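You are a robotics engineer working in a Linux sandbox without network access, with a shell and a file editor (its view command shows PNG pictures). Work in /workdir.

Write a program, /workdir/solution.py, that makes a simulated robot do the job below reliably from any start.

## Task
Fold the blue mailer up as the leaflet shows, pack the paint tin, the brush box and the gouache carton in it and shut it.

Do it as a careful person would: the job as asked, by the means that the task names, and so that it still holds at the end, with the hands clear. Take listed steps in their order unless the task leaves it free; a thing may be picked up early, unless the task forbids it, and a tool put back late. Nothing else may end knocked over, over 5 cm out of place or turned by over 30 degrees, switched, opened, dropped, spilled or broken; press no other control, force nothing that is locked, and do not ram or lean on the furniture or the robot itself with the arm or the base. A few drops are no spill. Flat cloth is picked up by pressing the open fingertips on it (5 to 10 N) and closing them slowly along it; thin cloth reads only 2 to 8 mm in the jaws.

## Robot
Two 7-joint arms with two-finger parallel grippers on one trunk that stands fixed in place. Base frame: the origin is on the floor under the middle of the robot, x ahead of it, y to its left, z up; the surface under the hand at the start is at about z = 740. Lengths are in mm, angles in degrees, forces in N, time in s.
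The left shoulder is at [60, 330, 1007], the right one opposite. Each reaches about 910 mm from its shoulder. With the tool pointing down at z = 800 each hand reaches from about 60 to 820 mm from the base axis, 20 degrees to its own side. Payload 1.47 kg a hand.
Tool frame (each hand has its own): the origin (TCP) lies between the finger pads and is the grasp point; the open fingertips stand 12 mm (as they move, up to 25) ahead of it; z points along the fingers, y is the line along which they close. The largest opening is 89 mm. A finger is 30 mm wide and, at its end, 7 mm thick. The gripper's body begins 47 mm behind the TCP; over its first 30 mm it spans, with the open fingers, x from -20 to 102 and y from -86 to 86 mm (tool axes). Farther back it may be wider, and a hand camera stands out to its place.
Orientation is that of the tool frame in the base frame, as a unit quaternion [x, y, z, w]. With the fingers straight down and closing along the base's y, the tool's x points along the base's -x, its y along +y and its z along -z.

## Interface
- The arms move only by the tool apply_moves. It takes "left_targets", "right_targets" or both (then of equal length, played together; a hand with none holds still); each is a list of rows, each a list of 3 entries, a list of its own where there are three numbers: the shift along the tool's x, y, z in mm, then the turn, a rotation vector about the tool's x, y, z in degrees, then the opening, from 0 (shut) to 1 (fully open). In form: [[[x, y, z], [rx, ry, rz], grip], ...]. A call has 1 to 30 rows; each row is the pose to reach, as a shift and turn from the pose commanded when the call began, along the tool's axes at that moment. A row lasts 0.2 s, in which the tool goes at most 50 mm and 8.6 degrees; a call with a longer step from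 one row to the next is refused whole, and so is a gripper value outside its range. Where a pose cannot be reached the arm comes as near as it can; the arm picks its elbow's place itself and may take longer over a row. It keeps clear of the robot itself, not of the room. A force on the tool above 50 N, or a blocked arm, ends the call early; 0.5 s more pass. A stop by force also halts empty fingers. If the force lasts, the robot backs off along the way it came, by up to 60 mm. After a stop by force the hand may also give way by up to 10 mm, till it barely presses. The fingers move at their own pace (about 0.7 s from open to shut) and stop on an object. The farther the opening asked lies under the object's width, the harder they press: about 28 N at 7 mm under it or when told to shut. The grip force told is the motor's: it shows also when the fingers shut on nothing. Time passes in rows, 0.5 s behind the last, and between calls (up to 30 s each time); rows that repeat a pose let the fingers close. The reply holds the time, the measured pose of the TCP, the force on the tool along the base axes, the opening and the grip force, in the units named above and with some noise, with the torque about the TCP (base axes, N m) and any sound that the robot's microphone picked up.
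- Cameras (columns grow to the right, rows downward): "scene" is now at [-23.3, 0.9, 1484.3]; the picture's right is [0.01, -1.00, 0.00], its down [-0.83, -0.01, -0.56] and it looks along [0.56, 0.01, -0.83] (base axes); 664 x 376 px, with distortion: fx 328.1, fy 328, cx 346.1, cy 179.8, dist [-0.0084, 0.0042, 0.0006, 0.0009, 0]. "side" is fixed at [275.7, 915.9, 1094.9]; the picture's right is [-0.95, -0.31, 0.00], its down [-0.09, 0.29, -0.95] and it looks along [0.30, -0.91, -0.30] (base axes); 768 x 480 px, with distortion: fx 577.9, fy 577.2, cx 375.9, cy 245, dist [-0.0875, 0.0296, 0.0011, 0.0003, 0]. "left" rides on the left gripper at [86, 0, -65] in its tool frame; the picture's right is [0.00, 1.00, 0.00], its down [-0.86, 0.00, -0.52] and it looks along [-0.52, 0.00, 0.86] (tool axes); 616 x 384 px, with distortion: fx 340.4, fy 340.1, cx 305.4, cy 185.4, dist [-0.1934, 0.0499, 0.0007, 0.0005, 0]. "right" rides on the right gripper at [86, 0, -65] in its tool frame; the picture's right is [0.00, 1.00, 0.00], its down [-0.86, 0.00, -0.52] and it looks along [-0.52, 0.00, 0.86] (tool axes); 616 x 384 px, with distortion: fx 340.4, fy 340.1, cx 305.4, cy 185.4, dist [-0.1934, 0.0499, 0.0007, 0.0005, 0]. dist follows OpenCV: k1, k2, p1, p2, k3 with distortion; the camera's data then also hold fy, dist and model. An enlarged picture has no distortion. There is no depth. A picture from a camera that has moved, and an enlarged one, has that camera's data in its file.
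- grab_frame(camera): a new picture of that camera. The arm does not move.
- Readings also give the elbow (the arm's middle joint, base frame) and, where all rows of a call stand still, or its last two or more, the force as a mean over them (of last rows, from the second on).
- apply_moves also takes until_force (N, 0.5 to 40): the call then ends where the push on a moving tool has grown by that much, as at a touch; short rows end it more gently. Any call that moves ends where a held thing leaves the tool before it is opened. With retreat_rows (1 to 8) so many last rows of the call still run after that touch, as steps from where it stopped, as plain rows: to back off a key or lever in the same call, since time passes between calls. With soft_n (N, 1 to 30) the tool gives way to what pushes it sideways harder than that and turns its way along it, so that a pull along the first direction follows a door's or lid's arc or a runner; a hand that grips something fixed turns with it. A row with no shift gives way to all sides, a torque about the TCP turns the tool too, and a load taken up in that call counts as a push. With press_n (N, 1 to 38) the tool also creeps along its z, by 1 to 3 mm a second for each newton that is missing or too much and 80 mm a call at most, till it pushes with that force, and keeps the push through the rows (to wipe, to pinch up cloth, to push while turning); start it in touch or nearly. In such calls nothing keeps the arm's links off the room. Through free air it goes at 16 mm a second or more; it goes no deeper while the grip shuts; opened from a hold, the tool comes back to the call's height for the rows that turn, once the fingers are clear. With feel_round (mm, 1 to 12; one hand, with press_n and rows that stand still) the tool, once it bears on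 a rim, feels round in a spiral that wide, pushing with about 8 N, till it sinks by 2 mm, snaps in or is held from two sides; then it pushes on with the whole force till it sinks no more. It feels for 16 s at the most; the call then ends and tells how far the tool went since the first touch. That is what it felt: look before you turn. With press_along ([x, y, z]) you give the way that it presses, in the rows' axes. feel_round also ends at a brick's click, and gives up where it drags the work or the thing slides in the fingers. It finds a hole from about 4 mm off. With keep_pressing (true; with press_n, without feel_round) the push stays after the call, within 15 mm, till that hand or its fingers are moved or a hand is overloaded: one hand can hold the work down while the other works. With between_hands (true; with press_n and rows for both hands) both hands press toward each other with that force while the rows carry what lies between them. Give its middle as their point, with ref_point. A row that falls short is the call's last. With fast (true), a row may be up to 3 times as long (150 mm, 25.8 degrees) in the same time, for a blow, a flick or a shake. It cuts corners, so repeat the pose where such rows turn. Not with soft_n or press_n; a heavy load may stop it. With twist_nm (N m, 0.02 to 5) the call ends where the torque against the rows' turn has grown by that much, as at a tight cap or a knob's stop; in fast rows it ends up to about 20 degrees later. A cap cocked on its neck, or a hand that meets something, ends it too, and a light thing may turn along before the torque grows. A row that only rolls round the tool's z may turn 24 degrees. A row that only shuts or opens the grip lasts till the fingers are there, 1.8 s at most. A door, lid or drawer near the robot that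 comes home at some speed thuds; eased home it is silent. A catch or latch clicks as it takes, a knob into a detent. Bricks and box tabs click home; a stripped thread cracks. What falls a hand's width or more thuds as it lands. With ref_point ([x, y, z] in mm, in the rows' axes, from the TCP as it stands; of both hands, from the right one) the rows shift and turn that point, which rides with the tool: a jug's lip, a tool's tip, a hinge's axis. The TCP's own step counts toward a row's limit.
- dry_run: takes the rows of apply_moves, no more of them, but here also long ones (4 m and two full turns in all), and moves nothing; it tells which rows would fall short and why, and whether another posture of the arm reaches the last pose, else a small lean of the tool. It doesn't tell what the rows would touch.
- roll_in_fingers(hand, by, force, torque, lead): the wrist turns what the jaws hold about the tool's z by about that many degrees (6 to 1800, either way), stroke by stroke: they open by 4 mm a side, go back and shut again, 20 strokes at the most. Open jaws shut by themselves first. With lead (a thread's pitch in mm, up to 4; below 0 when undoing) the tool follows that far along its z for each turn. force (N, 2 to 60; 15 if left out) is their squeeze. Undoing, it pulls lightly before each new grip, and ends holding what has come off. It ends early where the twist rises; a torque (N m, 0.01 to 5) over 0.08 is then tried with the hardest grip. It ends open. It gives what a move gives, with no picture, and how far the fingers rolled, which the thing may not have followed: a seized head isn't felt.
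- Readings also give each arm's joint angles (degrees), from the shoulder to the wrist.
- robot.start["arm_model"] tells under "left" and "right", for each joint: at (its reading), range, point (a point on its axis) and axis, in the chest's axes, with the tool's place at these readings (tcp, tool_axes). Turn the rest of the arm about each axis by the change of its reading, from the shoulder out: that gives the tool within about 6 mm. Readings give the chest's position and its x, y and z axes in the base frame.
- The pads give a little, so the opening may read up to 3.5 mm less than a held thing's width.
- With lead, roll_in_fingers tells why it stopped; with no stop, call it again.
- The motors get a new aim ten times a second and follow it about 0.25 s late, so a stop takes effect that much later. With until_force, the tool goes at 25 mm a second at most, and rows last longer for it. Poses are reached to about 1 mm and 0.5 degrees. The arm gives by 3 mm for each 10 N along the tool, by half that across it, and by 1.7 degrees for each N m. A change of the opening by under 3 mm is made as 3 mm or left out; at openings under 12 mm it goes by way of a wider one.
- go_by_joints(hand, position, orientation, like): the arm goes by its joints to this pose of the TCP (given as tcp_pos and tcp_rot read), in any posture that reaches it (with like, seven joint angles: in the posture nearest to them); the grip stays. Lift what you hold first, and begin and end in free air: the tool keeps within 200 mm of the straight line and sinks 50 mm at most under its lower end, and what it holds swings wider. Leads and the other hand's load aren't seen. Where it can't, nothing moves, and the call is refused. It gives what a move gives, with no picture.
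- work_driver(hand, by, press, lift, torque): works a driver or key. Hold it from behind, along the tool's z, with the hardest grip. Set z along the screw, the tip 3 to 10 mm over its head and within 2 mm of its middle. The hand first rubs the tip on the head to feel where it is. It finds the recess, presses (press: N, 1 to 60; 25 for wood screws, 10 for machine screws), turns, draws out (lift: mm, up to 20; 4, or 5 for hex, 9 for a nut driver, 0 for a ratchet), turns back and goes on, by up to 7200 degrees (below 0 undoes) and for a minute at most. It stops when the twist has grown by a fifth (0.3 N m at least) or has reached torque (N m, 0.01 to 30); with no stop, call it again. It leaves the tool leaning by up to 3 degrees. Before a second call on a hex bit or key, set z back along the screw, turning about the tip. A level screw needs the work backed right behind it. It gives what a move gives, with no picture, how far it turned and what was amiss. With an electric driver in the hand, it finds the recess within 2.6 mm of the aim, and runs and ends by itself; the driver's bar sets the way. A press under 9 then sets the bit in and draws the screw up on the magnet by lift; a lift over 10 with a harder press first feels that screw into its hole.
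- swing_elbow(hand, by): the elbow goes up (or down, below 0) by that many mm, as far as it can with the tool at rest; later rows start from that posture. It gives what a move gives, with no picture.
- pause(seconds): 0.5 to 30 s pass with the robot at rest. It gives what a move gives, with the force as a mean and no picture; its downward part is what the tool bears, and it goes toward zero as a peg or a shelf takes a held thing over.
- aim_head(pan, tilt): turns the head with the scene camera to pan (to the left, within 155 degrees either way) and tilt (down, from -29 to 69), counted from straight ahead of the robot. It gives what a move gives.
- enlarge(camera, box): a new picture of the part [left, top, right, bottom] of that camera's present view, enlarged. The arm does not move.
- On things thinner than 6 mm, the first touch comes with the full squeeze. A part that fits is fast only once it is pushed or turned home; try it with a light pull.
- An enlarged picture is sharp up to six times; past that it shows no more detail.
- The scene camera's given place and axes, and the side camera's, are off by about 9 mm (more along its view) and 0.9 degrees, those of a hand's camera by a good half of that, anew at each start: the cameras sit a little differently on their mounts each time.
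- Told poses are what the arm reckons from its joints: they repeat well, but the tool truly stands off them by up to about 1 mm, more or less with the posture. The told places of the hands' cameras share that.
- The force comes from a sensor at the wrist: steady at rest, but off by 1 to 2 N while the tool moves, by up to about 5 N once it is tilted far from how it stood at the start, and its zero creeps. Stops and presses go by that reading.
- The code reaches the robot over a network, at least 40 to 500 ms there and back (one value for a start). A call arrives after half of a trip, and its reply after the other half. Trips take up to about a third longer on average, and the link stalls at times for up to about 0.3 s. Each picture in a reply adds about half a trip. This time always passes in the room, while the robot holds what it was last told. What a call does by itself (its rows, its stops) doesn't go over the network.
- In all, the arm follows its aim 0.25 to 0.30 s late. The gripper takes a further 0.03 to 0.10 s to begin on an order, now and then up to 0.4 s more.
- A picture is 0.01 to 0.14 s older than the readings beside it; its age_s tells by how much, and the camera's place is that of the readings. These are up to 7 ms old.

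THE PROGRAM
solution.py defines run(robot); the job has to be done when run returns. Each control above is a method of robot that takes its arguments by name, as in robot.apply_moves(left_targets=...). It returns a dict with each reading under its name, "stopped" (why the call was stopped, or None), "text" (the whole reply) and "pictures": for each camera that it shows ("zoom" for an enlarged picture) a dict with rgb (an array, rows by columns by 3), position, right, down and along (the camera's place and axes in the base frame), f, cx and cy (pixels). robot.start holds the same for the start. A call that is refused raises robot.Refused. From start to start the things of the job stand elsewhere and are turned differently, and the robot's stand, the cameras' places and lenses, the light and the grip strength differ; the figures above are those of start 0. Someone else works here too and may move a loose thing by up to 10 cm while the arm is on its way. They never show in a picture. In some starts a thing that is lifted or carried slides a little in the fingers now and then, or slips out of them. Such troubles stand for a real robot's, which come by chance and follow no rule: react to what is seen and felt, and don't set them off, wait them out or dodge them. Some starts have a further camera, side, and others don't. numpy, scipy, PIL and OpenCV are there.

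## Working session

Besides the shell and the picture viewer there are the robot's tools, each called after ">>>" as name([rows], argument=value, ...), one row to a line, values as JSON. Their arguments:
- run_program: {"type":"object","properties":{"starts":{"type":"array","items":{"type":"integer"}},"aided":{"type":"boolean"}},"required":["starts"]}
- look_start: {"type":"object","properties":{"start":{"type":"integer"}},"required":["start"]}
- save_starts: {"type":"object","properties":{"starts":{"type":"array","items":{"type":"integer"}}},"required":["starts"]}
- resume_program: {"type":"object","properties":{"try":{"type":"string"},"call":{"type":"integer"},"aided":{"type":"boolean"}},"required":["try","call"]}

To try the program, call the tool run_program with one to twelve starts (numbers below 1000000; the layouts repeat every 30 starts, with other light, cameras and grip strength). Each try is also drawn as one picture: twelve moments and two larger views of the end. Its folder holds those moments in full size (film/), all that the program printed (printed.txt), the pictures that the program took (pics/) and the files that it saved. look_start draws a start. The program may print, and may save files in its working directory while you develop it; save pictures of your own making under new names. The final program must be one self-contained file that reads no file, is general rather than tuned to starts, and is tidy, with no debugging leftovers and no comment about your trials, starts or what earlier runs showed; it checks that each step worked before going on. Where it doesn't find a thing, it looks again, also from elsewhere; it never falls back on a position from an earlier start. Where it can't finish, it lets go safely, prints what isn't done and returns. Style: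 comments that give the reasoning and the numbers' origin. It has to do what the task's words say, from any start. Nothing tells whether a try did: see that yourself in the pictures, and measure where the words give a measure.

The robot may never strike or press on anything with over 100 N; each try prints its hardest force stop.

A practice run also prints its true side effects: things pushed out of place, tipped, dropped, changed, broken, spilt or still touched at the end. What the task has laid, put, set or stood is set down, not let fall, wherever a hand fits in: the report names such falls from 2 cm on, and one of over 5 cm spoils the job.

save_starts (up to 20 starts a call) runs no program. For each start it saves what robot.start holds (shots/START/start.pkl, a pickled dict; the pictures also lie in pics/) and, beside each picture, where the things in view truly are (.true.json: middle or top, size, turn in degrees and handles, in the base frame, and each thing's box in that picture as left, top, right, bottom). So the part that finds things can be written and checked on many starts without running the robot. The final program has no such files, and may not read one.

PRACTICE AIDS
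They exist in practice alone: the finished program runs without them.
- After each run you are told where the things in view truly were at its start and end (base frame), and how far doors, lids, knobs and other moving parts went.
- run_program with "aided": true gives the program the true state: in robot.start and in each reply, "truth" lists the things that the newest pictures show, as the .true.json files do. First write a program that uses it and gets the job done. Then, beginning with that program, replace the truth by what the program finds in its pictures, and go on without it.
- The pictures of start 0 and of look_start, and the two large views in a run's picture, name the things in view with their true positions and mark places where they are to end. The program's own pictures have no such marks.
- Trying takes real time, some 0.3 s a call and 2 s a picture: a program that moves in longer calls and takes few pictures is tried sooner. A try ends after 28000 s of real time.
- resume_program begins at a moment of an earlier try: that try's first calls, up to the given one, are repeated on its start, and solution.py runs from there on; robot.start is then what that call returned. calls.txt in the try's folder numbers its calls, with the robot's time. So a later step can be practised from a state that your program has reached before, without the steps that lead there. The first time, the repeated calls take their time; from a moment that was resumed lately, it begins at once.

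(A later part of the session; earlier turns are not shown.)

```bash
cd /workdir; cat src/6_pack.py; cat dev/hook.py
```

```text
# ----------------------------------------------------------------------------------- packing

BOARD = 9.0              # the thickness of the board that the goods lie on
BITE = 8.5               # how far the fingertips reach down a good's sides: they thicken above that

# Side by side the goods would leave no room for fingers, so they are stacked in the middle.
TIN = Good("the paint tin", "red", 125, 52, 16, rounding=1.4)
BRUSH_BOX = Good("the brush box", "green", 160, 36, 16)
CARTON = Good("the gouache carton", "white", 90, 26, 17)
GOODS = (TIN, BRUSH_BOX, CARTON)


def opening_way(place, slope=80):
    """The left hand's shut fingers, from before the upright lid to where it lies flat behind."""
    slopes = np.linspace(max(slope + 20, 100), -5, 12)
    return [place.pose(on_lid(s, slope) + (-50, -PAD_HALF, 0), DOWN, vec(0, 1, 0), 0)
            for s, slope in [(210, slopes[0])] + [(150, slope) for slope in slopes]]


PACK_STATION = Station(Place(440, 130, -90), RIGHT, [(-90, 235), (0, 240), (90, 235)],
                       lambda place: [opening_way(place)[::4]])


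def open_lid(job):
    """Bend the lid back until it stays at about 40 degrees, clear of the hand that packs."""
    rig = job.rig
    job.hold(PACK_STATION)
    box = job.look({"lid": 15})
    if box.slope > 48:
        poses = opening_way(box.place, box.slope)
        rig.go(LEFT, jaws(0))
        rig.fly(LEFT, *poses[::4])
        rig.go(LEFT, *poses, step=25)
        rig.pause(3)
        rig.go(LEFT, *poses[:3:-2], shifted(poses[3], 50 * UP))
        rig.park(LEFT)
        job.expect({"lid": -52})
    job.leave_wall()
    if job.look({"lid": 12, "flap": 12, "left wing": 10, "right wing": 10}).slope > 52:
        raise Trouble("the lid does not stay open")


def bed(good):
    """The height at which a good is to lie in the tray."""
    return CARD + sum(other.height for other in GOODS[:[other.name for other in GOODS].index(good.name)])


def refind(good, views, reach, spread):
    """Fit a good that lies within this reach of where it is thought to be; its sides may be in
    the light or in the shade."""
    fits = []
    for sides in (True, False):
        guess, _ = search(good.but(dict(sides=sides)), views[-1], good["x"] + vec(-reach, reach),
                          good["y"] + vec(-reach, reach), good["yaw"] + np.arange(-15, 16, 3))
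        fits.append(fit(guess, views, spread, reaches=(6, 4, 3, 2.5)))
    found = max(fits, key=lambda found: found.support)
    if found.support < 0.55:
        raise Trouble(f"{good.name} is not where it seemed to be")
    return found.body


def find(job, good):
    """Search all of the table for a good, and fit it to an enlarged picture."""
    room, eyes = job.room, job.eyes
    wide = eyes.grab("scene")
    good = good.but(dict(x=500.0, y=-100.0, z=TABLE + BOARD + good.height / 2))
    good, _ = search(good, wide, (220, 850), (-500, 500), range(0, 180, 12),
                     lambda points: room.lookup(room.low, points))
    # If its line of sight leads into the tray, it lies there and not on the board.
    sight = good.middle - wide.position
    x, y, z = good.middle + sight * (bed(good) - BOARD) / sight[2]
    if (np.abs(job.box.place.local((x, y, z))[:2]) < (HALF_U, HALF_V)).all():
        good = good.but(dict(x=x, y=y, z=z))
    view = eyes.close_up(np.vstack(good.faces()), 70).hide(job.box.faces(["front"]))
    return refind(good, [view], 30, PLACE_SPREAD)


def is_packed(job, good):
    """Whether it lies in the tray, clear of where the wings (u = 90) and the flap come down."""
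    corners = job.box.place.local(np.vstack(good.faces()))
    return np.abs(corners[:, 0]).max() < 84.5 and np.abs(corners[:, 1]).max() < 45


def over_good(place, good, u, w, facing, gap=None):
    """A hand with its jaws across a good's width; the point is between its fingertips."""
    return place.pose((u, 0, w), DOWN, vec(facing, 0, 0), gap, (0, 0, tip_ahead(good.width)))


def pick_up(job, good):
    """Grip a good.  Returns how the hand lies on it: the turn of its camera, and how far off its
    middle it holds it."""
    rig, eyes = job.rig, job.eyes

    def on(depth, u=0, gap=None):
        top = good["z"] + good.height / 2 - TABLE
        return over_good(good.place, good, u, top - depth, facing, gap)

    def merit(choice):
        nonlocal good, facing
        good, facing = choice
        way = [on(-75), on(BITE), on(-90)] + [over_good(job.box.place, good, 0, w, facing) for w in (110, 10)]
        return rig.plan(RIGHT, way).score - abs(wrap(good["yaw"] - job.box["yaw"])) / 20

    facing = 1
    good, facing = max(itertools.product((good, good.but({"yaw": good["yaw"] + 180})), (1, -1)), key=merit)
    rig.go(RIGHT, jaws(good.width + 24))
    rig.fly(RIGHT, on(-75), on(BITE), *(over_good(job.box.place, good, 0, w, facing) for w in (110, 10)))
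    # The hand's camera is the truer one.  Its two pictures give the height as well, and the last
    # shows that the good is still there.
    views = []
    for height, reach in ((75, 30), (14, 8)):
        rig.go(RIGHT, on(-height), STAY, step=25)
        views.append(eyes.grab("right"))
        good = refind(good, views, reach, dict(x=8, y=8, yaw=4, z=6))
    for spare, u in ((12, 0), (6, 0), (6, 20), (6, -20)):      # a neighbour may lie close by
        rig.go(RIGHT, on(-8, u, good.width + spare), STAY, STAY, step=15)
        rig.go(RIGHT, on(BITE, u), step=5, until_force=5)
        if rig.measured(RIGHT).p[2] < on(5.5).p[2]:
            rig.grip(RIGHT, good.name, good.width, good.width - 5)
            return facing, u
        rig.go(RIGHT, on(-8, u), step=15)
    raise Trouble(f"the fingers find no room beside {good.name}")


def pack(job, good):
    """Set a good in the middle of the tray, on the ones before it."""
    rig = job.rig
    rig.park(RIGHT)
    job.look()
    good = find(job, good)
    if is_packed(job, good):
        return
    facing, u = pick_up(job, good)
    taken = rig.told[RIGHT]._replace(gap=None)
    tips = good.height - BITE                    # over the good's underside

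    def above(w):
        return over_good(job.box.place, good, u, w + tips, facing)

    high = above(RIM + 15)
    lifted = shifted(taken, UP * (high.p[2] - taken.p[2]))
    try:
        rig.go(RIGHT, lifted, high, STAY, step=25)
        job.look()
        rig.go(RIGHT, above(RIM + 15), STAY, step=15)
        rig.go(RIGHT, above(bed(good) - 5), step=4, until_force=4)
        if rig.measured(RIGHT).p[2] > above(bed(good) + 15).p[2]:
            raise Trouble(f"{good.name} caught on something")
    except Trouble:
        if RIGHT in rig.holds:                   # back to where it came from
            rig.go(RIGHT, rig.told[RIGHT]._replace(p=vec(*rig.told[RIGHT].p[:2], high.p[2])), lifted,
                   shifted(taken, 15 * UP), step=25)
            rig.go(RIGHT, shifted(taken, 5 * DOWN), step=4, until_force=4)
            rig.release(RIGHT, good.width + 8)
        raise
    rig.release(RIGHT, good.width + 4)
    rig.go(RIGHT, above(bed(good) + 15), step=8)
    rig.go(RIGHT, above(130))
    rig.park(RIGHT)
    job.look()
    if not is_packed(job, find(job, good)):
        raise Trouble(f"{good.name} does not lie as it should")


# ---------------------------------------------------------------------------------- shutting

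def fold_flap(job):
    """Pinch the tuck flap's right corner and fold it to 120 degrees; it stays at about 70."""
    rig = job.rig
    rig.park(RIGHT)
    box = job.look({"lid": 8, "flap": 25})
    if box["flap"] > 58:
        return
    place, slope = box.place, box.slope

    def pinch(fold, gap=None):
        along = lid_axes(slope + fold)[0]
        return place.pose(on_lid(LID, slope) + 30 * along + (62, 0, 0),
                          -vec(cos(24), 0, 0) - along * sin(24), -along, gap)

    start = pinch(box["flap"], 45)
    turning = [pinch(fold) for fold in np.linspace(box["flap"], 120, 13)]
    rig.fly(RIGHT, drawn_back(start, 100), *turning[::3])
    rig.go(RIGHT, drawn_back(start, 55), step=25)
    job.confirm(place)
    rig.go(RIGHT, start, STAY, step=25)
    rig.grip(RIGHT, "the tuck flap", CARD)
    rig.go(RIGHT, *turning, *wait(6), turn=5)
    rig.go(RIGHT, *(pinch(fold) for fold in range(110, 69, -10)), turn=5)
    rig.release(RIGHT, 35)
    rig.go(RIGHT, drawn_back(rig.told[RIGHT], 100))
    rig.park(RIGHT)
    job.expect({"flap": 69})
    if job.look({"lid": 8, "flap": 15})["flap"] < 58:
        raise Trouble(f"the tuck flap stands at {job.box['flap']:.0f} degrees only")


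def spread_wings(job):
    """Bend both wings back to square: there is only 10 mm between the brush box and the walls.

    The hands pull against each other, each with its inner finger behind a wing's edge.
    """
    rig, place, slope = job.rig, job.box.place, job.box.slope

    def hook(side, fold):
        pose = on_wing(place, side, on_lid(62, slope), slope, 78, 40, 48, -1, 45)
        return shifted(pose, place.R @ (side * (9.2 + 59 * cos(fold)), 0, 0))

    ways = {side: [drawn_back(hook(side, 113), 80), hook(side, 113), hook(side, 87)] for side in HAND}
    for side in HAND:
        rig.fly(side, *ways[side])
    rig.move({side: [way[1], STAY] for side, way in ways.items()}, step=20)
    rig.move({side: [way[2], *wait(0.6), way[1]] for side, way in ways.items()}, step=6)
    rig.move({side: [way[0]] for side, way in ways.items()}, step=20)
    job.expect({"left wing": 88, "right wing": 88})


def fold_wings(job):
    """Fold both wings flat on the lid, so that they stay a little past square, and raise the lid.

    One hand or the other always has hold of the lid, for the tray would slide away from a push.
    """
    rig = job.rig
    box = job.look({"lid": 8, "left wing": 30, "right wing": 30})
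    place, slope = box.place, box.slope

    def pinch(side, fold, slope=slope, gap=None):
        return on_wing(place, side, on_lid(71, slope), slope, fold, 25, 18, 1, gap)

    def astride(side, u, height, slope=slope, spare=4):
        # One finger sweeps the wing, this high over the lid; the other lies behind it as an anvil.
        along, inward = lid_axes(slope)
        gap = height + CARD + spare
        return place.pose(on_lid(71, slope) + (gap / 2 - MID - spare) * inward + (side * u, 0, 0),
                          vec(-side, 0, 0), -along, gap, (0, 0, tip_ahead(gap)))

    def sweeping(side, slope=slope):
        # The anvil must not slide under load, or it curls up: so the hand first goes all the way
        # in, on the wing's arc, and only then shuts.
        return ([astride(side, 135, 38, slope)]
                + [astride(side, WING_U + 46 * cos(fold), 46 * sin(fold) - 1, slope) for fold in range(70, 131, 15)]
                + [astride(side, 61, height, slope, 0) for height in (30, 24, 18, 12)])

    def flat(side, slope):
        return astride(side, 61, 6, slope, 0)._replace(gap=0)

    starts = {side: pinch(side, box[f"{HAND[side]} wing"], gap=45) for side in HAND}
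    turning = {side: [pinch(side, fold, 28) for fold in np.linspace(box[f"{HAND[side]} wing"], 90, 10)[1:]]
               for side in HAND}
    for side in HAND:
        rig.fly(side, drawn_back(starts[side], 90), starts[side], *turning[side][2::3])
    rig.move({side: [drawn_back(starts[side], 55)] for side in HAND}, step=25)
    job.confirm(place)
    rig.move({side: [starts[side], STAY] for side in HAND}, step=25)
    rig.move({side: [jaws(0)] for side in HAND})
    for side in HAND:
        rig.grip(side, "the lid's wing", CARD)
    # A first fold leaves the wings at 50 degrees, which the open jaws can span.
    rig.move({side: turning[side] + wait(2) for side in HAND}, turn=5)
    rig.move({side: [pinch(side, fold, 28) for fold in (80, 70, 60)] + [pinch(side, 50)] for side in HAND}, turn=5)
    job.expect({"left wing": 50, "right wing": 50})
    for side in (RIGHT, LEFT):
        rig.release(side, 30)
        rig.go(side, drawn_back(rig.told[side], 70))
        rig.fly(side, astride(side, 190, 38), *(flat(side, s) for s in (slope, 80, 125)))
        rig.go(side, sweeping(side)[0], step=20)
        rig.go(side, *sweeping(side), STAY, flat(side, slope), step=7)
        rig.grip(side, "the wing flat on the lid", 2 * CARD)
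    # Taken on to 125 degrees, the lid stays about upright.
    rig.move({side: [flat(side, s) for s in np.linspace(slope, 125, 12)] + wait(4) for side in HAND}, turn=5)
    rig.move({side: [flat(side, s) for s in np.linspace(125, 101, 4)] for side in HAND}, turn=5)
    job.expect({"lid": 9, "left wing": 103, "right wing": 103})
    for side in (LEFT, RIGHT):
        rig.holds.pop(side)
        rig.go(side, *sweeping(side, 101)[::-1], step=8)
        rig.go(side, astride(side, 220, 38, 101))
    spread_wings(job)
    for side in HAND:
        rig.park(side)
    box = job.look({"lid": 8, "flap": 8, "left wing": 12, "right wing": 12})
    if min(box["left wing"], box["right wing"]) < 78:
        raise Trouble("a wing would not clear its side wall")


def shut_lid(job):
    """Bring the lid down with one finger on it and one on the flap, which steers the flap inside."""
    rig = job.rig
    box = job.look({"lid": 8, "flap": 8})
    place, gap = box.place, 58

    def steadying(u, w):
        return place.pose((-u, -15, w), vec(sin(20), 0, -cos(20)), vec(-1, 0, 0), 0, (-PAD_HALF, 0, TIP))

    def on_flap(slope, fold, r):
        along, inward = lid_axes(slope + fold)
        return place.pose(on_lid(LID, slope) + r * along - MID * inward + (15, gap / 2, 0), DOWN, vec(1, 0, 0),
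                          gap, (0, 0, tip_ahead(gap)))

    def on_top(slope, s, deeper=0):
        return place.pose(on_lid(s, slope) - MID * lid_axes(slope)[1] + (15, -gap / 2, -deeper), DOWN,
                          vec(1, 0, 0), gap, (0, 0, tip_ahead(gap)))

    rig.go(LEFT, jaws(0))
    rig.fly(LEFT, steadying(220, 150), steadying(97, 70))
    rig.go(LEFT, steadying(130, 100))
    job.confirm(place)
    rig.go(LEFT, steadying(97, 84), STAY)
    rig.touch(LEFT, steadying(97, 55))
    rig.press(LEFT, 12)
    start = on_flap(box.slope, box["flap"], 45)
    tuck = [on_flap(*corner) for corner in ((108, 77, 44), (120, 86, 42), (135, 98, 38), (142, 106, 35),
                                            (150, 111, 30), (158, 108, 23))]
    home = [on_top(*corner) for corner in ((163, 62), (170, 78), (178, 85), (180, 85, 3), (180, 85, 6))]
    rig.go(RIGHT, jaws(gap))
    rig.fly(RIGHT, shifted(start, place.R @ (150, 0, 70)), start, *tuck[::2], home[-1])
    rig.go(RIGHT, shifted(start, 60 * UP), start, STAY)
    rig.go(RIGHT, *tuck, step=6)
    rig.go(RIGHT, *home, STAY, step=4)
    rig.pause(8)
    rig.go(RIGHT, on_top(180, 85, -70), step=10)
    rig.go(LEFT, steadying(110, 110), steadying(160, 170))
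    job.expect({"lid": 90, "flap": 90, "left wing": 92, "right wing": 92})
    for side in HAND:
        rig.park(side)
    if job.look({"lid": 10}).slope < 174:
        raise Trouble(f"the lid stands {180 - job.box.slope:.0f} degrees open")


# ----------------------------------------------------------------------------------- the job

TRIES = 4

STEPS = (
    ("finding the mailer", survey),
    ("folding up the front wall", fold_front),
    ("folding up the back wall", fold_back),
    *((f"folding in the {HAND[side]} ears", partial(fold_ears, side=side)) for side in (LEFT, RIGHT)),
    *((f"locking the {HAND[side]} side wall", partial(lock_side, side=side)) for side in (RIGHT, LEFT)),
    ("opening the lid wide", open_lid),
    *((f"packing {good.name}", partial(pack, good=good)) for good in GOODS),
    ("folding the tuck flap", fold_flap),
    ("folding the lid's wings", fold_wings),
    ("shutting the lid", shut_lid))


def run(robot):
    job = Job(robot)
    for number, (name, step) in enumerate(STEPS):
        for _ in range(TRIES):
            try:
                step(job)
                break
            except Trouble as trouble:
                print(f"Trouble in {name}: {trouble}.")
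                job.let_go()
        else:
            print("Not done: " + ", ".join(name for name, _ in STEPS[number:]) + ".")
            return
    print("The mailer is folded, packed and shut.")


# ---- dev hook
import pickle as _pk, base64 as _b64, zlib as _zl
np.set_printoptions(precision=1, suppress=True, linewidth=200)
import builtins as _bi
def print(*a,**k):
    t=' '.join(map(str,a)); open('log.txt','a').write(t+'\n')
    if VERB or not t.startswith(('   fit','==','   NOTE')) and 'left the tool' not in t or 'hardest' in t or 'thud' in t: _bi.print(t)
TRUTH={}; STATE=None; FIRST=0; LAST=99; VERB=1; LOOKS=[]
TN={'front':'front wall','back':'back wall','flap':'tuck flap','left wing':'left lid wing','right wing':'right lid wing'}
ab=lambda n:''.join(w[0] for w in n.split()).upper() if ' ' in n else n
class Proxy:
    def __init__(s,r): s._r=r; s.start=dict(r.start); s.Refused=r.Refused; s.n=0; s.t=0; s.hp=''; s.note(r.start)
    def note(s,o):
        s.t=o.get('time_s',s.t)
        for t in o.get('truth',[]): TRUTH[t['name'].replace('blue mailer ','')]=dict(t,at=s.n)
    def __getattr__(s,n):
        f=getattr(s._r,n)
        def g(**k):
            try: o=f(**k)
            except s.Refused as e: print('   REFUSED',s.n,n,str(e)[:150]); raise
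            s.n+=1; s.note(o)
            if o.get('stopped') and 'as much as' not in o['stopped']: print('   STOP',s.n,o['stopped'][:130])
            for l in o['text'].splitlines():
                if l.startswith('heard') or 'out of reach' in l or ('hardest press' in l and l!=s.hp): print('   NOTE',s.n,l[:200])
                if 'hardest press' in l: s.hp=l
            if 'left_force' in o and JOB.box:
                P=JOB.box.place; ff=lambda x:','.join(f'{a:.0f}' for a in x); m=TRUTH.get('blue mailer'); line=f"{s.n} {n[:5]} {s.t:.0f}s"
                for h in ('left','right'):
                    tip=P.local(o[h+'_tcp_pos']+Rotation.from_quat(o[h+'_tcp_rot']).apply([0,0,24]))
                    if np.linalg.norm(tip)<330: line+=f" |{h[0]} {ff(tip)} F{ff(P.R.T@o[h+'_force'])} g{o[h+'_opening']:.0f}"
                line+=' | '+' '.join(sorted(f"{ab(n)}={t['now']:.0f}" for n,t in TRUTH.items() if 'now' in t and abs(t['now'])>1.5 and t['at']==s.n))
                if m and m['at']==s.n: line+=f" @{ff(P.local(m['centre']))} {m['yaw']-P.yaw:.0f}"+(f" t{m['tilt']}" if m['tilt'] else '')
                open('trace.txt','a').write(line+'\n')
            return o
        return g
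def save(name,obj): open(name,'wb').write(_zl.compress(_pk.dumps(obj),1))
def pack_view(v):
    return dict(camera=v.camera,png=cv2.imencode('.png',v.raw.astype(np.uint8))[1].tobytes(),told=v.told,focal=v.focal,centre=v.centre,lens=v.lens,open=cv2.imencode('.png',(v.open*255).astype(np.uint8))[1].tobytes())
GN={'red':'paint tin','green':'brush box','white':'gouache carton'}
def versus(b,names):
    if isinstance(b,Good):
        t=TRUTH.get(GN[b.colour]); return 'no truth' if not t else f"{b.colour} err {vec(*(b.middle-t['centre']),wrap(b['yaw']-t['yaw'],180))}"+('' if t['at']>=JOB.rig.robot.n-1 else ' old')
    m=TRUTH.get('blue mailer'); o=f"({b['x']:.0f},{b['y']:.0f},{b['yaw']:.0f})"
    if m: o+=f" e({b['x']-m['centre'][0]:.0f},{b['y']-m['centre'][1]:.0f},{b['yaw']-m['yaw']:.0f})"+(f"t{m['tilt']}" if m['tilt'] else '')+('' if m['at']>=JOB.rig.robot.n-1 else 'old')
    for n in names:
        if n in b.CUT and (names[n]!=4 or abs(b[n]-TRUTH.get(TN.get(n,n),{'now':b[n]})['now'])>6 and TRUTH[TN.get(n,n)]['at']>=JOB.rig.robot.n-1): t=TRUTH.get(TN.get(n,n)); o+=f" {ab(n)}={b[n]:.0f}"+(f"/{t['now']:.0f}"+('' if t['at']>=JOB.rig.robot.n-1 else '?') if t else '')
    return o
_fit=fit
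def fit(body,views,spread,*a,**k):
    f=_fit(body,views,spread,*a,**k)
    if not isinstance(body,Good): print(f'   fit {JOB.rig.robot.n} s{f.support:.2f}',versus(f.body,spread))
    keep(body,views,spread,f); return f
def keep(body,views,spread,f):
    save(f'look_{JOB.rig.robot.n:03d}.pkl',dict(views=[pack_view(v) for v in views],mounts=dict(JOB.eyes.mounts),colours=JOB.eyes.colours,kind=body.colour,prior=body.values,expected=JOB.box.values if JOB.box else None,found=f.body.values,spread=spread,truth=TRUTH,n=JOB.rig.robot.n))
_refind=refind
def refind(good,views,reach,spread):
    global fit
    L=[]; outer=fit
    def fit(*a,**k): L.append(_fit(*a,**k)); return L[-1]
    try: return _refind(good,views,reach,spread)
    finally:
        fit=outer; f=max(L,key=lambda f:f.support); keep(good,views,spread,f)
        print(f'   fit {JOB.rig.robot.n}',views[-1].camera,'/'.join(f'{x.support:.2f}' for x in L),versus(f.body,spread))
def angles(): return ' '.join(sorted(f"{ab(n)}={t['now']:.0f}" for n,t in TRUTH.items() if 'now' in t and abs(t['now'])>1.5))
P3=lambda p:(p.x,p.y,p.yaw)
def dump(job):
    h=job.eyes.head; r=job.room.__dict__
    return dict(n=job.rig.robot.n,start={k:job.rig.robot.start[k] for k in ('arm_model','chest position','chest axes')},now={k:v for k,v in job.rig.now.items() if k.startswith(('left_','right_'))},
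      box=job.box.values,room={k:(v.astype(np.int16) if k in('inside','free') else v) for k,v in r.items() if k!='grid'},mounts=job.eyes.mounts,colours=job.eyes.colours,
      head=dict(camera='scene',raw=np.zeros(h.raw.shape,np.uint8),told=h.told,focal=h.focal,centre=h.centre,lens=h.lens),told={k:tuple(v) for k,v in job.rig.told.items()},holds=job.rig.holds,
      held=job.held and (job.held.side,P3(job.held.place),job.held.facing),places={P3(k):P3(v) for k,v in job.places.items()},
      rest={k:v for k,v in job.__dict__.items() if k not in('rig','eyes','box','room','held','places')},truth=TRUTH)
def restore(r,S):
    r.start={**S['now'],**S['start'],**r.start}; r.n=S['n']; job=Job(r); TRUTH.update({**S['truth'],**TRUTH})
    job.box=Mailer(0,0,0).but(S['box']); job.room=object.__new__(Room); job.room.__dict__.update(S['room'],grid=table_grid(Room.X,Room.Y,Room.CELL))
    job.eyes.mounts=S['mounts']; job.eyes.colours=S['colours']; job.eyes.head=object.__new__(View); job.eyes.head.__dict__.update(S['head'])
    job.rig.told={k:Pose(*v) for k,v in S['told'].items()}; job.rig.holds=S['holds']; job.__dict__.update(S['rest']); job.rig.things=lambda:[job.box.balls(),job.room.balls]
    W={P3(s.wish):s.wish for s in (BACK_STATION,PACK_STATION,*SIDE_STATIONS.values())}; job.places={W[k]:Place(*v) for k,v in S['places'].items() if k in W}
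    if S['held']: side,p,f=S['held']; job.held=Hold(side,next((q for q in job.places.values() if P3(q)==p),Place(*p)),f)
    return job
_run=run; _Job=Job
def run(robot):
    global JOB,Job,STEPS
    r=Proxy(robot); JOB=restore(r,_pk.loads(_zl.decompress(_b64.b64decode(STATE)))) if STATE else Job(r); Job=lambda robot:JOB
    def wrapped(k,name,step):
        def f(job):
            try: step(job)
            except Trouble: print('   at call',r.n,angles()); raise
            save(f'state_{k+1}.pkl',dump(job))
            print(f'== {k} {name[-24:]} n={r.n} t={r.t:.0f}',angles() if VERB>1 else '')
        return f
    STEPS=[(name,wrapped(k,name,step)) for k,(name,step) in enumerate(STEPS)][FIRST:LAST]
    _run(r); print(angles())
```

```bash
cd /workdir; cat runs/071_start1/log.txt | cut -c1-260; cat dev/tr.sh; cat dev/vl.py | head -50
```

```text
   fit 4 s0.89 (407,218,-149) e(-3,-2,0)
   fit 24 s1.00 (411,219,-149) e(1,-1,-0)
== 0 finding the mailer n=24 t=35 
   fit 25 s1.00 (411,219,-149) e(1,-1,-0) front=-0/0
   fit 31 s1.00 (411,219,-149) e(1,-1,-0)
   fit 50 s1.00 (409,220,-149) e(-0,-1,-0) front=59/58
== 1 olding up the front wall n=50 t=86 
   fit 51 s1.00 (409,220,-149) e(-0,-1,-0) front=59/58
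   fit 54 s0.77 (409,220,-149) e(0,-1,-0)
   fit 58 s0.98 (424,275,-66) e(2,0,-0)
   fit 59 s0.98 (424,275,-66) e(2,0,-0) back=-1/0 lid=2/-0? LW=0/0?
   fit 78 s0.78 (423,276,-66) e(3,0,-0)t1 back=85/85 lid=-15/-13 LBE=-28/-20 LW=1/-1 RBE=-28/-20
== 2 folding up the back wall n=78 t=151 
   fit 81 s0.96 (433,229,-112) e(2,-0,-0)t1 RBE=-28/-20
   fit 94 s0.96 (432,228,-112) e(1,-1,-0) LFE=80/79 LBE=80/82 RBE=-28/-20
== 3 folding in the left ears n=94 t=201 
   fit 96 s0.94 (478,299,-112) e(2,-0,0) RBE=-28/-20
   fit 101 s0.92 (477,298,-112) e(1,-1,0) front=62/62
   fit 104 s0.90 (477,298,-112) e(1,-1,0)
   fit 108 s0.87 (479,301,-112) e(3,-1,-0)t1
   fit 121 s0.95 (479,300,-112) e(3,-2,-0)t1 RFE=80/80 RBE=112/81
== 4 olding in the right ears n=121 t=267 
   fit 122 s0.91 (479,300,-112) e(3,-2,-0)t1 RBE=112/81 ROW=-2/0? RWT=1/-0? RIW=3/-0?
   fit 163 s0.87 (480,301,-112) e(4,-0,0)t1 ROW=51/50? RWT=46/40? RIW=63/70
   at call 163 BW=82 FW=88 LBE=82 LFE=79 RBE=89 RFE=86 RIW=70 ROW=50 RWT=40 lid=-16
Trouble in locking the right side wall: the tabs did not click home.
   fit 168 s0.92 (478,301,-113) e(1,-0,0) front=63/62 RFE=90/80
   fit 171 s0.91 (478,301,-113) e(1,-0,0) RFE=90/80 RIW=63/70
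   fit 175 s0.89 (479,299,-112) e(3,-1,0)t1
   fit 176 s0.93 (479,298,-112) e(3,-2,-0)t1 ROW=50/50? RWT=52/40? RIW=61/69
   STOP 214 stopped in row 4 (right hand): the held thing left the tool; the commanded pose is now the measured one
   fit 217 s0.49 (483,295,-109) e(8,1,3)t7 LOW=-1/7 ROW=83/51? RWT=81/38? RIW=99/74
   fit 219 s0.44 (490,314,-109) e(15,20,3)t7 LOW=-1/7 ROW=50/51? RWT=50/38? RIW=65/74
   at call 219 BW=86 FW=89 LBE=81 LFE=79 LOW=7 RBE=83 RFE=86 RIW=74 ROW=51 RWT=38 lid=-16
Trouble in locking the right side wall: the mailer does not look as it should.
Not done: locking the right side wall, locking the left side wall, opening the lid wide, packing the paint tin, packing the brush box, packing the gouache carton, folding the tuck flap, folding the lid's wings, shutting the lid.
BW=82 FW=62 LBE=81 LFE=79 RBE=83 RFE=80 RIW=73 ROW=51 RWT=38 lid=-16
#!/bin/bash
# tr.sh RUN from to  : trace without the tray's angles
sed 's/BW=[0-9]* //; s/FW=[0-9]* //; s/ [LR][BFI][EW]=[0-9]*//g; s/ [LR]OW=[0-9]*//g; s/ [LR]WT=[0-9]*//g' /workdir/runs/$1*/trace.txt | awk -v a=$2 -v b=$3 '$1>=a && $1<=b' | cut -c1-150
exec(open('/workdir/dev/lib.py').read())
# vl.py run n n n ...   overlays of saved looks
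d=sorted(glob.glob(f'/workdir/runs/{sys.argv[1]}*'))[0]; ims=[]; L=[]
for n in sys.argv[2:]:
    D,V,p,f=getlook(f'{d}/look_{int(n):03d}.pkl'); ims+=[overlay(v,f,2,True) for v in V]; L+=[n]*len(V)
c=1 if len(ims)==1 else 2 if len(ims)<5 else 3
sheet(ims,c,{1:900,2:700,3:560}[c],labels=L)
```

```bash
cd /workdir; sed -n '/^1[23][0-9] /p;/^1[456][0-9] /p' runs/071_start1/trace.txt | cut -c1-220; ls runs/071_start1
```

```text
120 go_by 267s |l -66,-65,48 F0,-0,1 g3 | BW=82 FW=88 LBE=82 LFE=79 RBE=81 RFE=80 lid=-16 @-0,-3,3 0 t1
123 apply 269s |l -66,-65,48 F0,-0,1 g3 | BW=82 FW=88 LBE=82 LFE=79 RBE=81 RFE=80 lid=-16 @-0,-4,3 0 t1
124 go_by 272s |l -66,-65,48 F0,-0,1 g3 |r 279,-16,85 F-0,0,1 g0 | BW=82 FW=88 LBE=82 LFE=79 RFE=80 @-0,-4,3 0 t1
125 apply 274s |l -71,-65,51 F1,0,0 g3 |r 273,-15,7 F-0,1,1 g0 | BW=82 FW=88 LBE=82 LFE=79 LOW=5 @-1,-3,11 0 t5
126 apply 275s |l -71,-65,51 F0,-0,1 g3 |r 237,-14,7 F0,0,1 g0 | BW=82 FW=88 LBE=82 LFE=79 LOW=5 RBE=81 RFE=80 @-1,-3,11 0 t5
127 apply 276s |l -66,-66,48 F-1,-1,1 g3 |r 237,-14,7 F1,1,1 g0 | BW=82 FW=88 LBE=82 LFE=79 RBE=81 RFE=80 RIW=4 ROW=7 RWT=4 @-0,-4,3 0 t1
128 apply 281s |l -66,-66,48 F-0,0,0 g3 |r 109,-15,125 F0,0,2 g0 | FW=88 LBE=82 LFE=79 RBE=88 RFE=89 RIW=6 ROW=84 RWT=7 @-1,-3,3 0 t1
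129 apply 284s |l -66,-65,47 F0,1,-1 g3 |r 97,-15,69 F0,0,2 g75 | BW=81 FW=88 LBE=82 LFE=79 RBE=89 RFE=89 RIW=17 ROW=87 RWT=76 @-1,-3,3 0 t1
130 apply 286s |l -66,-65,47 F1,0,-1 g3 |r 99,-15,25 F-1,-0,2 g75 | BW=82 FW=88 LBE=82 LFE=79 RBE=89 RFE=89 RIW=68 ROW=88 RWT=73 @-1,-3,3 0 t1
131 apply 288s |l -65,-65,48 F3,1,1 g3 |r 99,-15,24 F-3,-0,-1 g18 | BW=82 FW=88 LBE=82 LFE=79 RBE=90 RFE=90 RIW=101 ROW=89 RWT=70 @2,-3,3 0 t1
132 apply 290s |l -66,-65,48 F-2,0,1 g3 |r 100,-14,24 F2,-0,-0 g10 | BW=82 FW=88 LBE=82 LFE=79 RBE=90 RFE=90 RIW=111 ROW=90 RWT=69 @-1,-3,4 0 t1
133 apply 291s |l -67,-66,47 F-3,0,0 g3 |r 99,-15,23 F3,-1,2 g10 | BW=83 FW=88 LBE=82 LFE=79 RBE=90 RFE=90 RIW=111 ROW=90 RWT=69 @-1,-3,3 0 t1
134 apply 292s |l -67,-66,47 F-3,1,-2 g3 |r 99,-15,21 F5,-1,5 g10 | BW=83 FW=89 LBE=82 LFE=79 RBE=90 RFE=90 RIW=111 ROW=90 RWT=69 @-2,-3,3 0 t1
135 apply 294s |l -67,-66,47 F-4,1,-2 g3 |r 98,-14,19 F6,-1,8 g10 | BW=83 FW=89 LBE=82 LFE=79 RBE=90 RFE=90 RIW=111 ROW=90 RWT=69 @-2,-2,3 0 t1
136 apply 295s |l -67,-66,47 F-4,1,-2 g3 |r 98,-14,16 F5,-0,8 g10 | BW=83 FW=89 LBE=82 LFE=79 RBE=90 RFE=90 RIW=111 ROW=90 RWT=69 @-2,-2,3 0 t1
137 apply 296s |l -67,-66,47 F-4,1,-2 g3 |r 98,-14,12 F5,-0,8 g10 | BW=83 FW=89 LBE=82 LFE=79 RBE=90 RFE=90 RIW=111 ROW=90 RWT=69 @-2,-2,3 0 t1
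138 apply 297s |l -67,-66,48 F-4,1,-2 g3 |r 98,-13,8 F5,-0,8 g10 | BW=83 FW=89 LBE=82 LFE=79 RBE=90 RFE=90 RIW=111 ROW=90 RWT=69 @-3,-3,3 0 t1
139 apply 298s |l -67,-66,47 F-3,1,-1 g3 |r 99,-14,8 F3,-0,0 g10 | BW=83 FW=89 LBE=82 LFE=79 RBE=90 RFE=90 RIW=111 ROW=90 RWT=69 @-2,-3,3 1 t1
140 apply 300s |l -65,-65,48 F2,-0,0 g3 |r 99,-15,25 F-1,1,-1 g14 | BW=83 FW=88 LBE=82 LFE=79 RBE=90 RFE=90 RIW=111 ROW=90 RWT=63 @1,-3,3 0 t1
141 apply 302s |l -66,-65,48 F-2,-1,0 g3 |r 100,-15,24 F2,1,0 g9 | BW=83 FW=88 LBE=82 LFE=79 RBE=90 RFE=90 RIW=115 ROW=90 RWT=65 @-0,-4,3 0 t1
142 apply 303s |l -66,-65,48 F-1,-0,0 g3 |r 100,-15,25 F2,1,-0 g9 | BW=83 FW=88 LBE=82 LFE=79 RBE=90 RFE=90 RIW=115 ROW=90 RWT=65 @-0,-4,3 0 t1
143 apply 305s |l -66,-65,47 F-2,-0,-1 g3 |r 99,-15,23 F3,-0,4 g9 | BW=83 FW=89 LBE=82 LFE=79 RBE=90 RFE=90 RIW=115 ROW=90 RWT=65 @-1,-3,3 0 t1
144 apply 306s |l -67,-65,47 F-3,-0,-2 g3 |r 98,-15,22 F4,0,6 g9 | BW=83 FW=90 LBE=82 LFE=79 RBE=90 RFE=90 RIW=114 ROW=90 RWT=65 @-2,-3,3 0 t1
145 apply 307s |l -67,-65,47 F-3,-1,-1 g3 |r 99,-15,19 F4,0,6 g9 | BW=83 FW=90 LBE=82 LFE=79 RBE=90 RFE=90 RIW=114 ROW=90 RWT=66 @-2,-3,3 0 t1
146 apply 308s |l -67,-65,48 F-3,-0,-1 g3 |r 98,-15,14 F3,-0,6 g9 | BW=83 FW=90 LBE=82 LFE=79 RBE=90 RFE=90 RIW=113 ROW=90 RWT=67 @-2,-3,3 0 t1
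147 apply 310s |l -67,-66,48 F-3,-0,-0 g3 |r 98,-14,10 F3,1,6 g10 | BW=83 FW=90 LBE=82 LFE=79 RBE=90 RFE=90 RIW=113 ROW=90 RWT=67 @-2,-3,3 0 t1
148 apply 311s |l -66,-66,48 F-2,-0,-0 g3 |r 99,-14,10 F1,1,0 g10 | BW=83 FW=90 LBE=82 LFE=79 RBE=90 RFE=90 RIW=113 ROW=90 RWT=67 @-2,-3,3 0 t1
149 apply 312s |l -65,-65,48 F2,-0,0 g3 |r 99,-14,25 F-1,1,-1 g14 | BW=83 FW=89 LBE=82 LFE=79 RBE=90 RFE=90 RIW=112 ROW=90 RWT=62 @1,-3,3 0 t1
150 apply 315s |l -66,-66,48 F-2,-1,1 g3 |r 99,-14,25 F2,1,-0 g9 | BW=83 FW=89 LBE=82 LFE=79 RBE=90 RFE=90 RIW=116 ROW=90 RWT=64 @-1,-3,3 0 t1
151 apply 316s |l -66,-66,48 F-2,-1,1 g3 |r 99,-14,25 F3,2,-0 g9 | BW=83 FW=89 LBE=82 LFE=79 RBE=90 RFE=90 RIW=116 ROW=90 RWT=64 @-2,-3,3 0 t1
152 apply 317s |l -67,-66,48 F-3,-1,-0 g3 |r 99,-14,24 F3,1,1 g9 | BW=83 FW=89 LBE=82 LFE=79 RBE=90 RFE=90 RIW=116 ROW=90 RWT=64 @-2,-3,3 0 t1
153 apply 319s |l -67,-66,48 F-4,-1,-1 g3 |r 98,-14,23 F7,0,7 g9 | BW=83 FW=89 LBE=82 LFE=79 RBE=90 RFE=90 RIW=116 ROW=90 RWT=64 @-2,-4,3 0 t1
154 apply 320s |l -68,-66,48 F-5,-1,-1 g3 |r 98,-14,24 F11,-0,14 g9 | BW=83 FW=89 LBE=82 LFE=79 RBE=90 RFE=90 RIW=116 ROW=90 RWT=64 @-2,-4,3 0 t1
155 apply 321s |l -68,-66,48 F-6,-1,-2 g3 |r 97,-14,24 F14,-1,20 g9 | BW=83 FW=89 LBE=82 LFE=79 RBE=90 RFE=90 RIW=116 ROW=90 RWT=64 @-2,-4,3 0 t1
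156 apply 322s |l -68,-66,48 F-6,-1,-2 g3 |r 97,-14,23 F16,-1,25 g9 | BW=83 FW=89 LBE=82 LFE=79 RBE=90 RFE=90 RIW=116 ROW=90 RWT=64 @-4,-3,3 0 t1
157 apply 324s |l -68,-65,48 F-5,-1,0 g3 |r 97,-15,9 F5,0,9 g10 | BW=83 FW=90 LBE=82 LFE=79 RBE=90 RFE=90 RIW=112 ROW=90 RWT=68 @-4,-3,3 0 t1
158 apply 325s |l -67,-66,48 F-4,-1,0 g3 |r 98,-15,9 F4,1,-1 g10 | BW=83 FW=90 LBE=82 LFE=79 RBE=90 RFE=90 RIW=112 ROW=90 RWT=68 @-2,-4,3 0 t1
159 apply 328s |l -66,-65,47 F2,1,0 g3 |r 99,-15,25 F-1,-0,-0 g14 | BW=82 FW=88 LBE=82 LFE=79 RBE=90 RFE=90 RIW=113 ROW=90 RWT=61 @1,-3,3 0 t1
160 apply 329s |l -66,-65,47 F1,0,-0 g3 |r 99,-14,25 F-1,0,0 g27 | BW=82 FW=88 LBE=82 LFE=79 RBE=89 RFE=90 RIW=107 ROW=89 RWT=61 @1,-3,3 0 t1
161 apply 332s |l -66,-66,48 F0,-0,0 g3 |r 148,-55,135 F0,0,-0 g27 | BW=82 FW=88 LBE=82 LFE=79 RFE=86 RIW=70 ROW=50 RWT=40 @1,-3,3 0 t1
162 go_by 334s |l -66,-65,48 F-0,-0,0 g3 | BW=82 FW=88 LBE=82 LFE=79 RFE=86 RIW=70 lid=-16 @1,-3,3 0 t1
164 apply 336s |l -66,-76,44 F1,0,1 g3 | BW=82 FW=75 LBE=82 LFE=79 RFE=80 RIW=70 lid=-16 @1,-4,2 -0
165 apply 337s |l -66,-77,43 F0,-0,-0 g60 | BW=81 FW=62 LBE=82 LFE=79 RFE=80 RIW=70 lid=-16 @1,-3,1 -1
166 apply 338s |l -66,-90,133 F1,-0,-0 g60 | BW=81 FW=62 LBE=82 LFE=79 RFE=80 RIW=70 lid=-16 @1,-3,1 -1
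167 go_by 341s | FW=62 LBE=82 LFE=79 RFE=80 lid=-16 @1,-3,1 -1
169 go_by 345s |l -68,-85,133 F-0,0,-0 g60 | BW=81 FW=62 LBE=82 LFE=79 RFE=80 RIW=70 lid=-16 @-0,-1,1 -0
calls.txt
film
film.png
log.txt
look_004.pkl
look_024.pkl
look_025.pkl
look_031.pkl
look_050.pkl
look_051.pkl
look_054.pkl
look_058.pkl
look_059.pkl
look_078.pkl
look_081.pkl
look_094.pkl
look_096.pkl
look_101.pkl
look_104.pkl
look_108.pkl
look_121.pkl
look_122.pkl
look_163.pkl
look_168.pkl
look_171.pkl
look_175.pkl
look_176.pkl
look_217.pkl
look_219.pkl
pics
printed.txt
solution.py
state_1.pkl
state_2.pkl
state_3.pkl
state_4.pkl
state_5.pkl
trace.txt
```

```bash
cd /workdir; grep -l "RIW=9[0-9]" runs/0[3-6]*/trace.txt | tail -5; grep -h "click" runs/071_start4/log.txt runs/06*/log.txt runs/05*/log.txt| head; grep -n "== [56]" runs/071_start4/log.txt
```

```text
runs/056_start0/trace.txt
   NOTE 163 heard: click, click
   NOTE 195 heard: click, click
30:== 5 king the right side wall n=168 t=397 
38:== 6 cking the left side wall n=203 t=474 grep: runs/06*/log.txt: No such file or directory
grep: runs/05*/log.txt: No such file or directory
```

```bash
cd /workdir; cat runs/071_start4/log.txt | cut -c1-200
```

```text
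   fit 4 s0.91 (585,258,-87) e(-10,-0,1)
   fit 17 s1.00 (595,257,-88) e(-0,-1,-0)
== 0 finding the mailer n=17 t=28 
   fit 18 s1.00 (594,257,-88) e(-1,-1,-0) front=1/0
   fit 24 s1.00 (594,257,-88) e(-1,-1,-0)
   fit 44 s0.92 (592,257,-88) e(-0,-1,-0) front=66/56
== 1 olding up the front wall n=44 t=91 
   fit 45 s0.93 (591,257,-88) e(-1,-1,-0) front=68/56
   fit 48 s0.73 (592,257,-88) e(0,-1,-0) front=68/56
   fit 52 s0.98 (529,246,-66) e(1,0,0)
   fit 53 s0.99 (529,246,-66) e(1,-0,0) back=-1/-0 lid=2/-0? LW=-0/0?
   fit 72 s0.87 (528,249,-66) e(3,-1,0) back=87/88 lid=-16/-18 LW=4/-1
== 2 folding up the back wall n=72 t=165 
   fit 75 s0.99 (508,228,-105) e(2,-1,0)
   fit 88 s0.98 (508,229,-105) e(2,-1,0) LFE=80/80 LBE=92/81
== 3 folding in the left ears n=88 t=221 
   fit 90 s0.93 (581,268,-112) e(1,-1,0) LBE=92/81
   fit 95 s0.89 (584,268,-111) e(1,-1,-0) front=76/60 LBE=91/81
   fit 98 s0.90 (585,268,-111) e(2,-1,-0) front=76/60 LBE=91/81
   at call 100 BW=84 FW=50 LBE=81 LFE=80 RBE=-33 lid=-20
Trouble in folding in the right ears: the left hand did not get the front wall (it reads 0.0 mm).
   fit 104 s0.92 (585,268,-111) e(1,-1,-0) front=50/50 LBE=91/81
   fit 107 s0.92 (585,268,-111) e(1,-1,-0) LBE=91/81
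   fit 111 s0.93 (584,269,-112) e(3,-1,0)t1 LBE=90/81
   fit 125 s0.90 (583,269,-112) e(2,-2,0)t1 LBE=90/81 RFE=80/80 RBE=57/82
== 4 olding in the right ears n=125 t=315 
   fit 126 s0.88 (584,269,-112) e(3,-2,0)t1 LBE=90/81 RBE=56/82 ROW=-2/0? RWT=0/-0? RIW=3/-0?
   NOTE 163 heard: click, click
   fit 168 s0.90 (582,269,-112) e(2,-1,0)t1 LBE=90/81 ROW=91/90? RWT=81/79? RIW=99/100
== 5 king the right side wall n=168 t=397 
   fit 170 s0.94 (508,229,-105) e(3,-1,-0)t1 LBE=90/81
   fit 175 s0.95 (508,230,-105) e(2,-0,0) front=91/90 LBE=90/81
   fit 178 s0.95 (508,230,-105) e(2,0,0)
   fit 182 s0.93 (507,230,-104) e(3,-0,1)t1 LBE=90/81
   fit 183 s0.96 (507,230,-104) e(3,-0,1)t1 LBE=90/81 LOW=-2/0? LWT=2/-0? LIW=2/-0?
   NOTE 195 heard: click, click
   fit 203 s0.93 (508,230,-105) e(4,1,0)t1 LOW=91/90? LWT=81/81? LIW=99/98
== 6 cking the left side wall n=203 t=474 
   fit 205 s0.92 (458,130,-90) e(3,1,0)t1
   fit 206 s0.93 (458,130,-90) e(3,1,0)t1 lid=-21/-21
   fit 217 s0.95 (458,130,-90) e(2,-0,-0) lid=-55/-56? flap=-0/-1? LW=-1/-1 RW=-1/0
== 7 opening the lid wide n=217 t=505 
   fit 218 s0.94 (458,129,-90) e(2,-1,-0)
   fit 220 scene 0.99/0.51 red err [1.6 1.3 0.  0.4]
   fit 224 right 0.84/1.00 red err [-7.5  7.8  1.6  0.3]
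   fit 226 right 0.93/0.91 red err [-8.5  7.5 -0.   0.2]
   at call 238 BW=89 FW=90 LBE=90 LFE=90 LIW=98 LOW=90 LWT=81 RBE=90 RFE=90 RIW=101 ROW=90 RWT=79 lid=-56
Trouble in packing the paint tin: the fingers find no room beside the paint tin.
   fit 242 s0.94 (458,129,-90) e(2,-1,-0)
   fit 244 scene 0.99/0.53 red err [1.9 0.5 0.  0.4]
   fit 248 right 0.84/1.00 red err [-6.7  7.4  1.5  0.2]
   fit 250 right 0.93/1.00 red err [-6.1  6.9  1.   0.1]
   at call 262 BW=89 FW=90 LBE=90 LFE=90 LIW=98 LOW=90 LWT=81 RBE=90 RFE=90 RIW=101 ROW=90 RWT=79 lid=-56
Trouble in packing the paint tin: the fingers find no room beside the paint tin.
Not done: packing the paint tin, packing the brush box, packing the gouache carton, folding the tuck flap, folding the lid's wings, shutting the lid.
BW=89 FW=90 LBE=90 LFE=90 LIW=98 LOW=90 LWT=81 RBE=90 RFE=90 RIW=101 ROW=90 RWT=79 lid=-56
```

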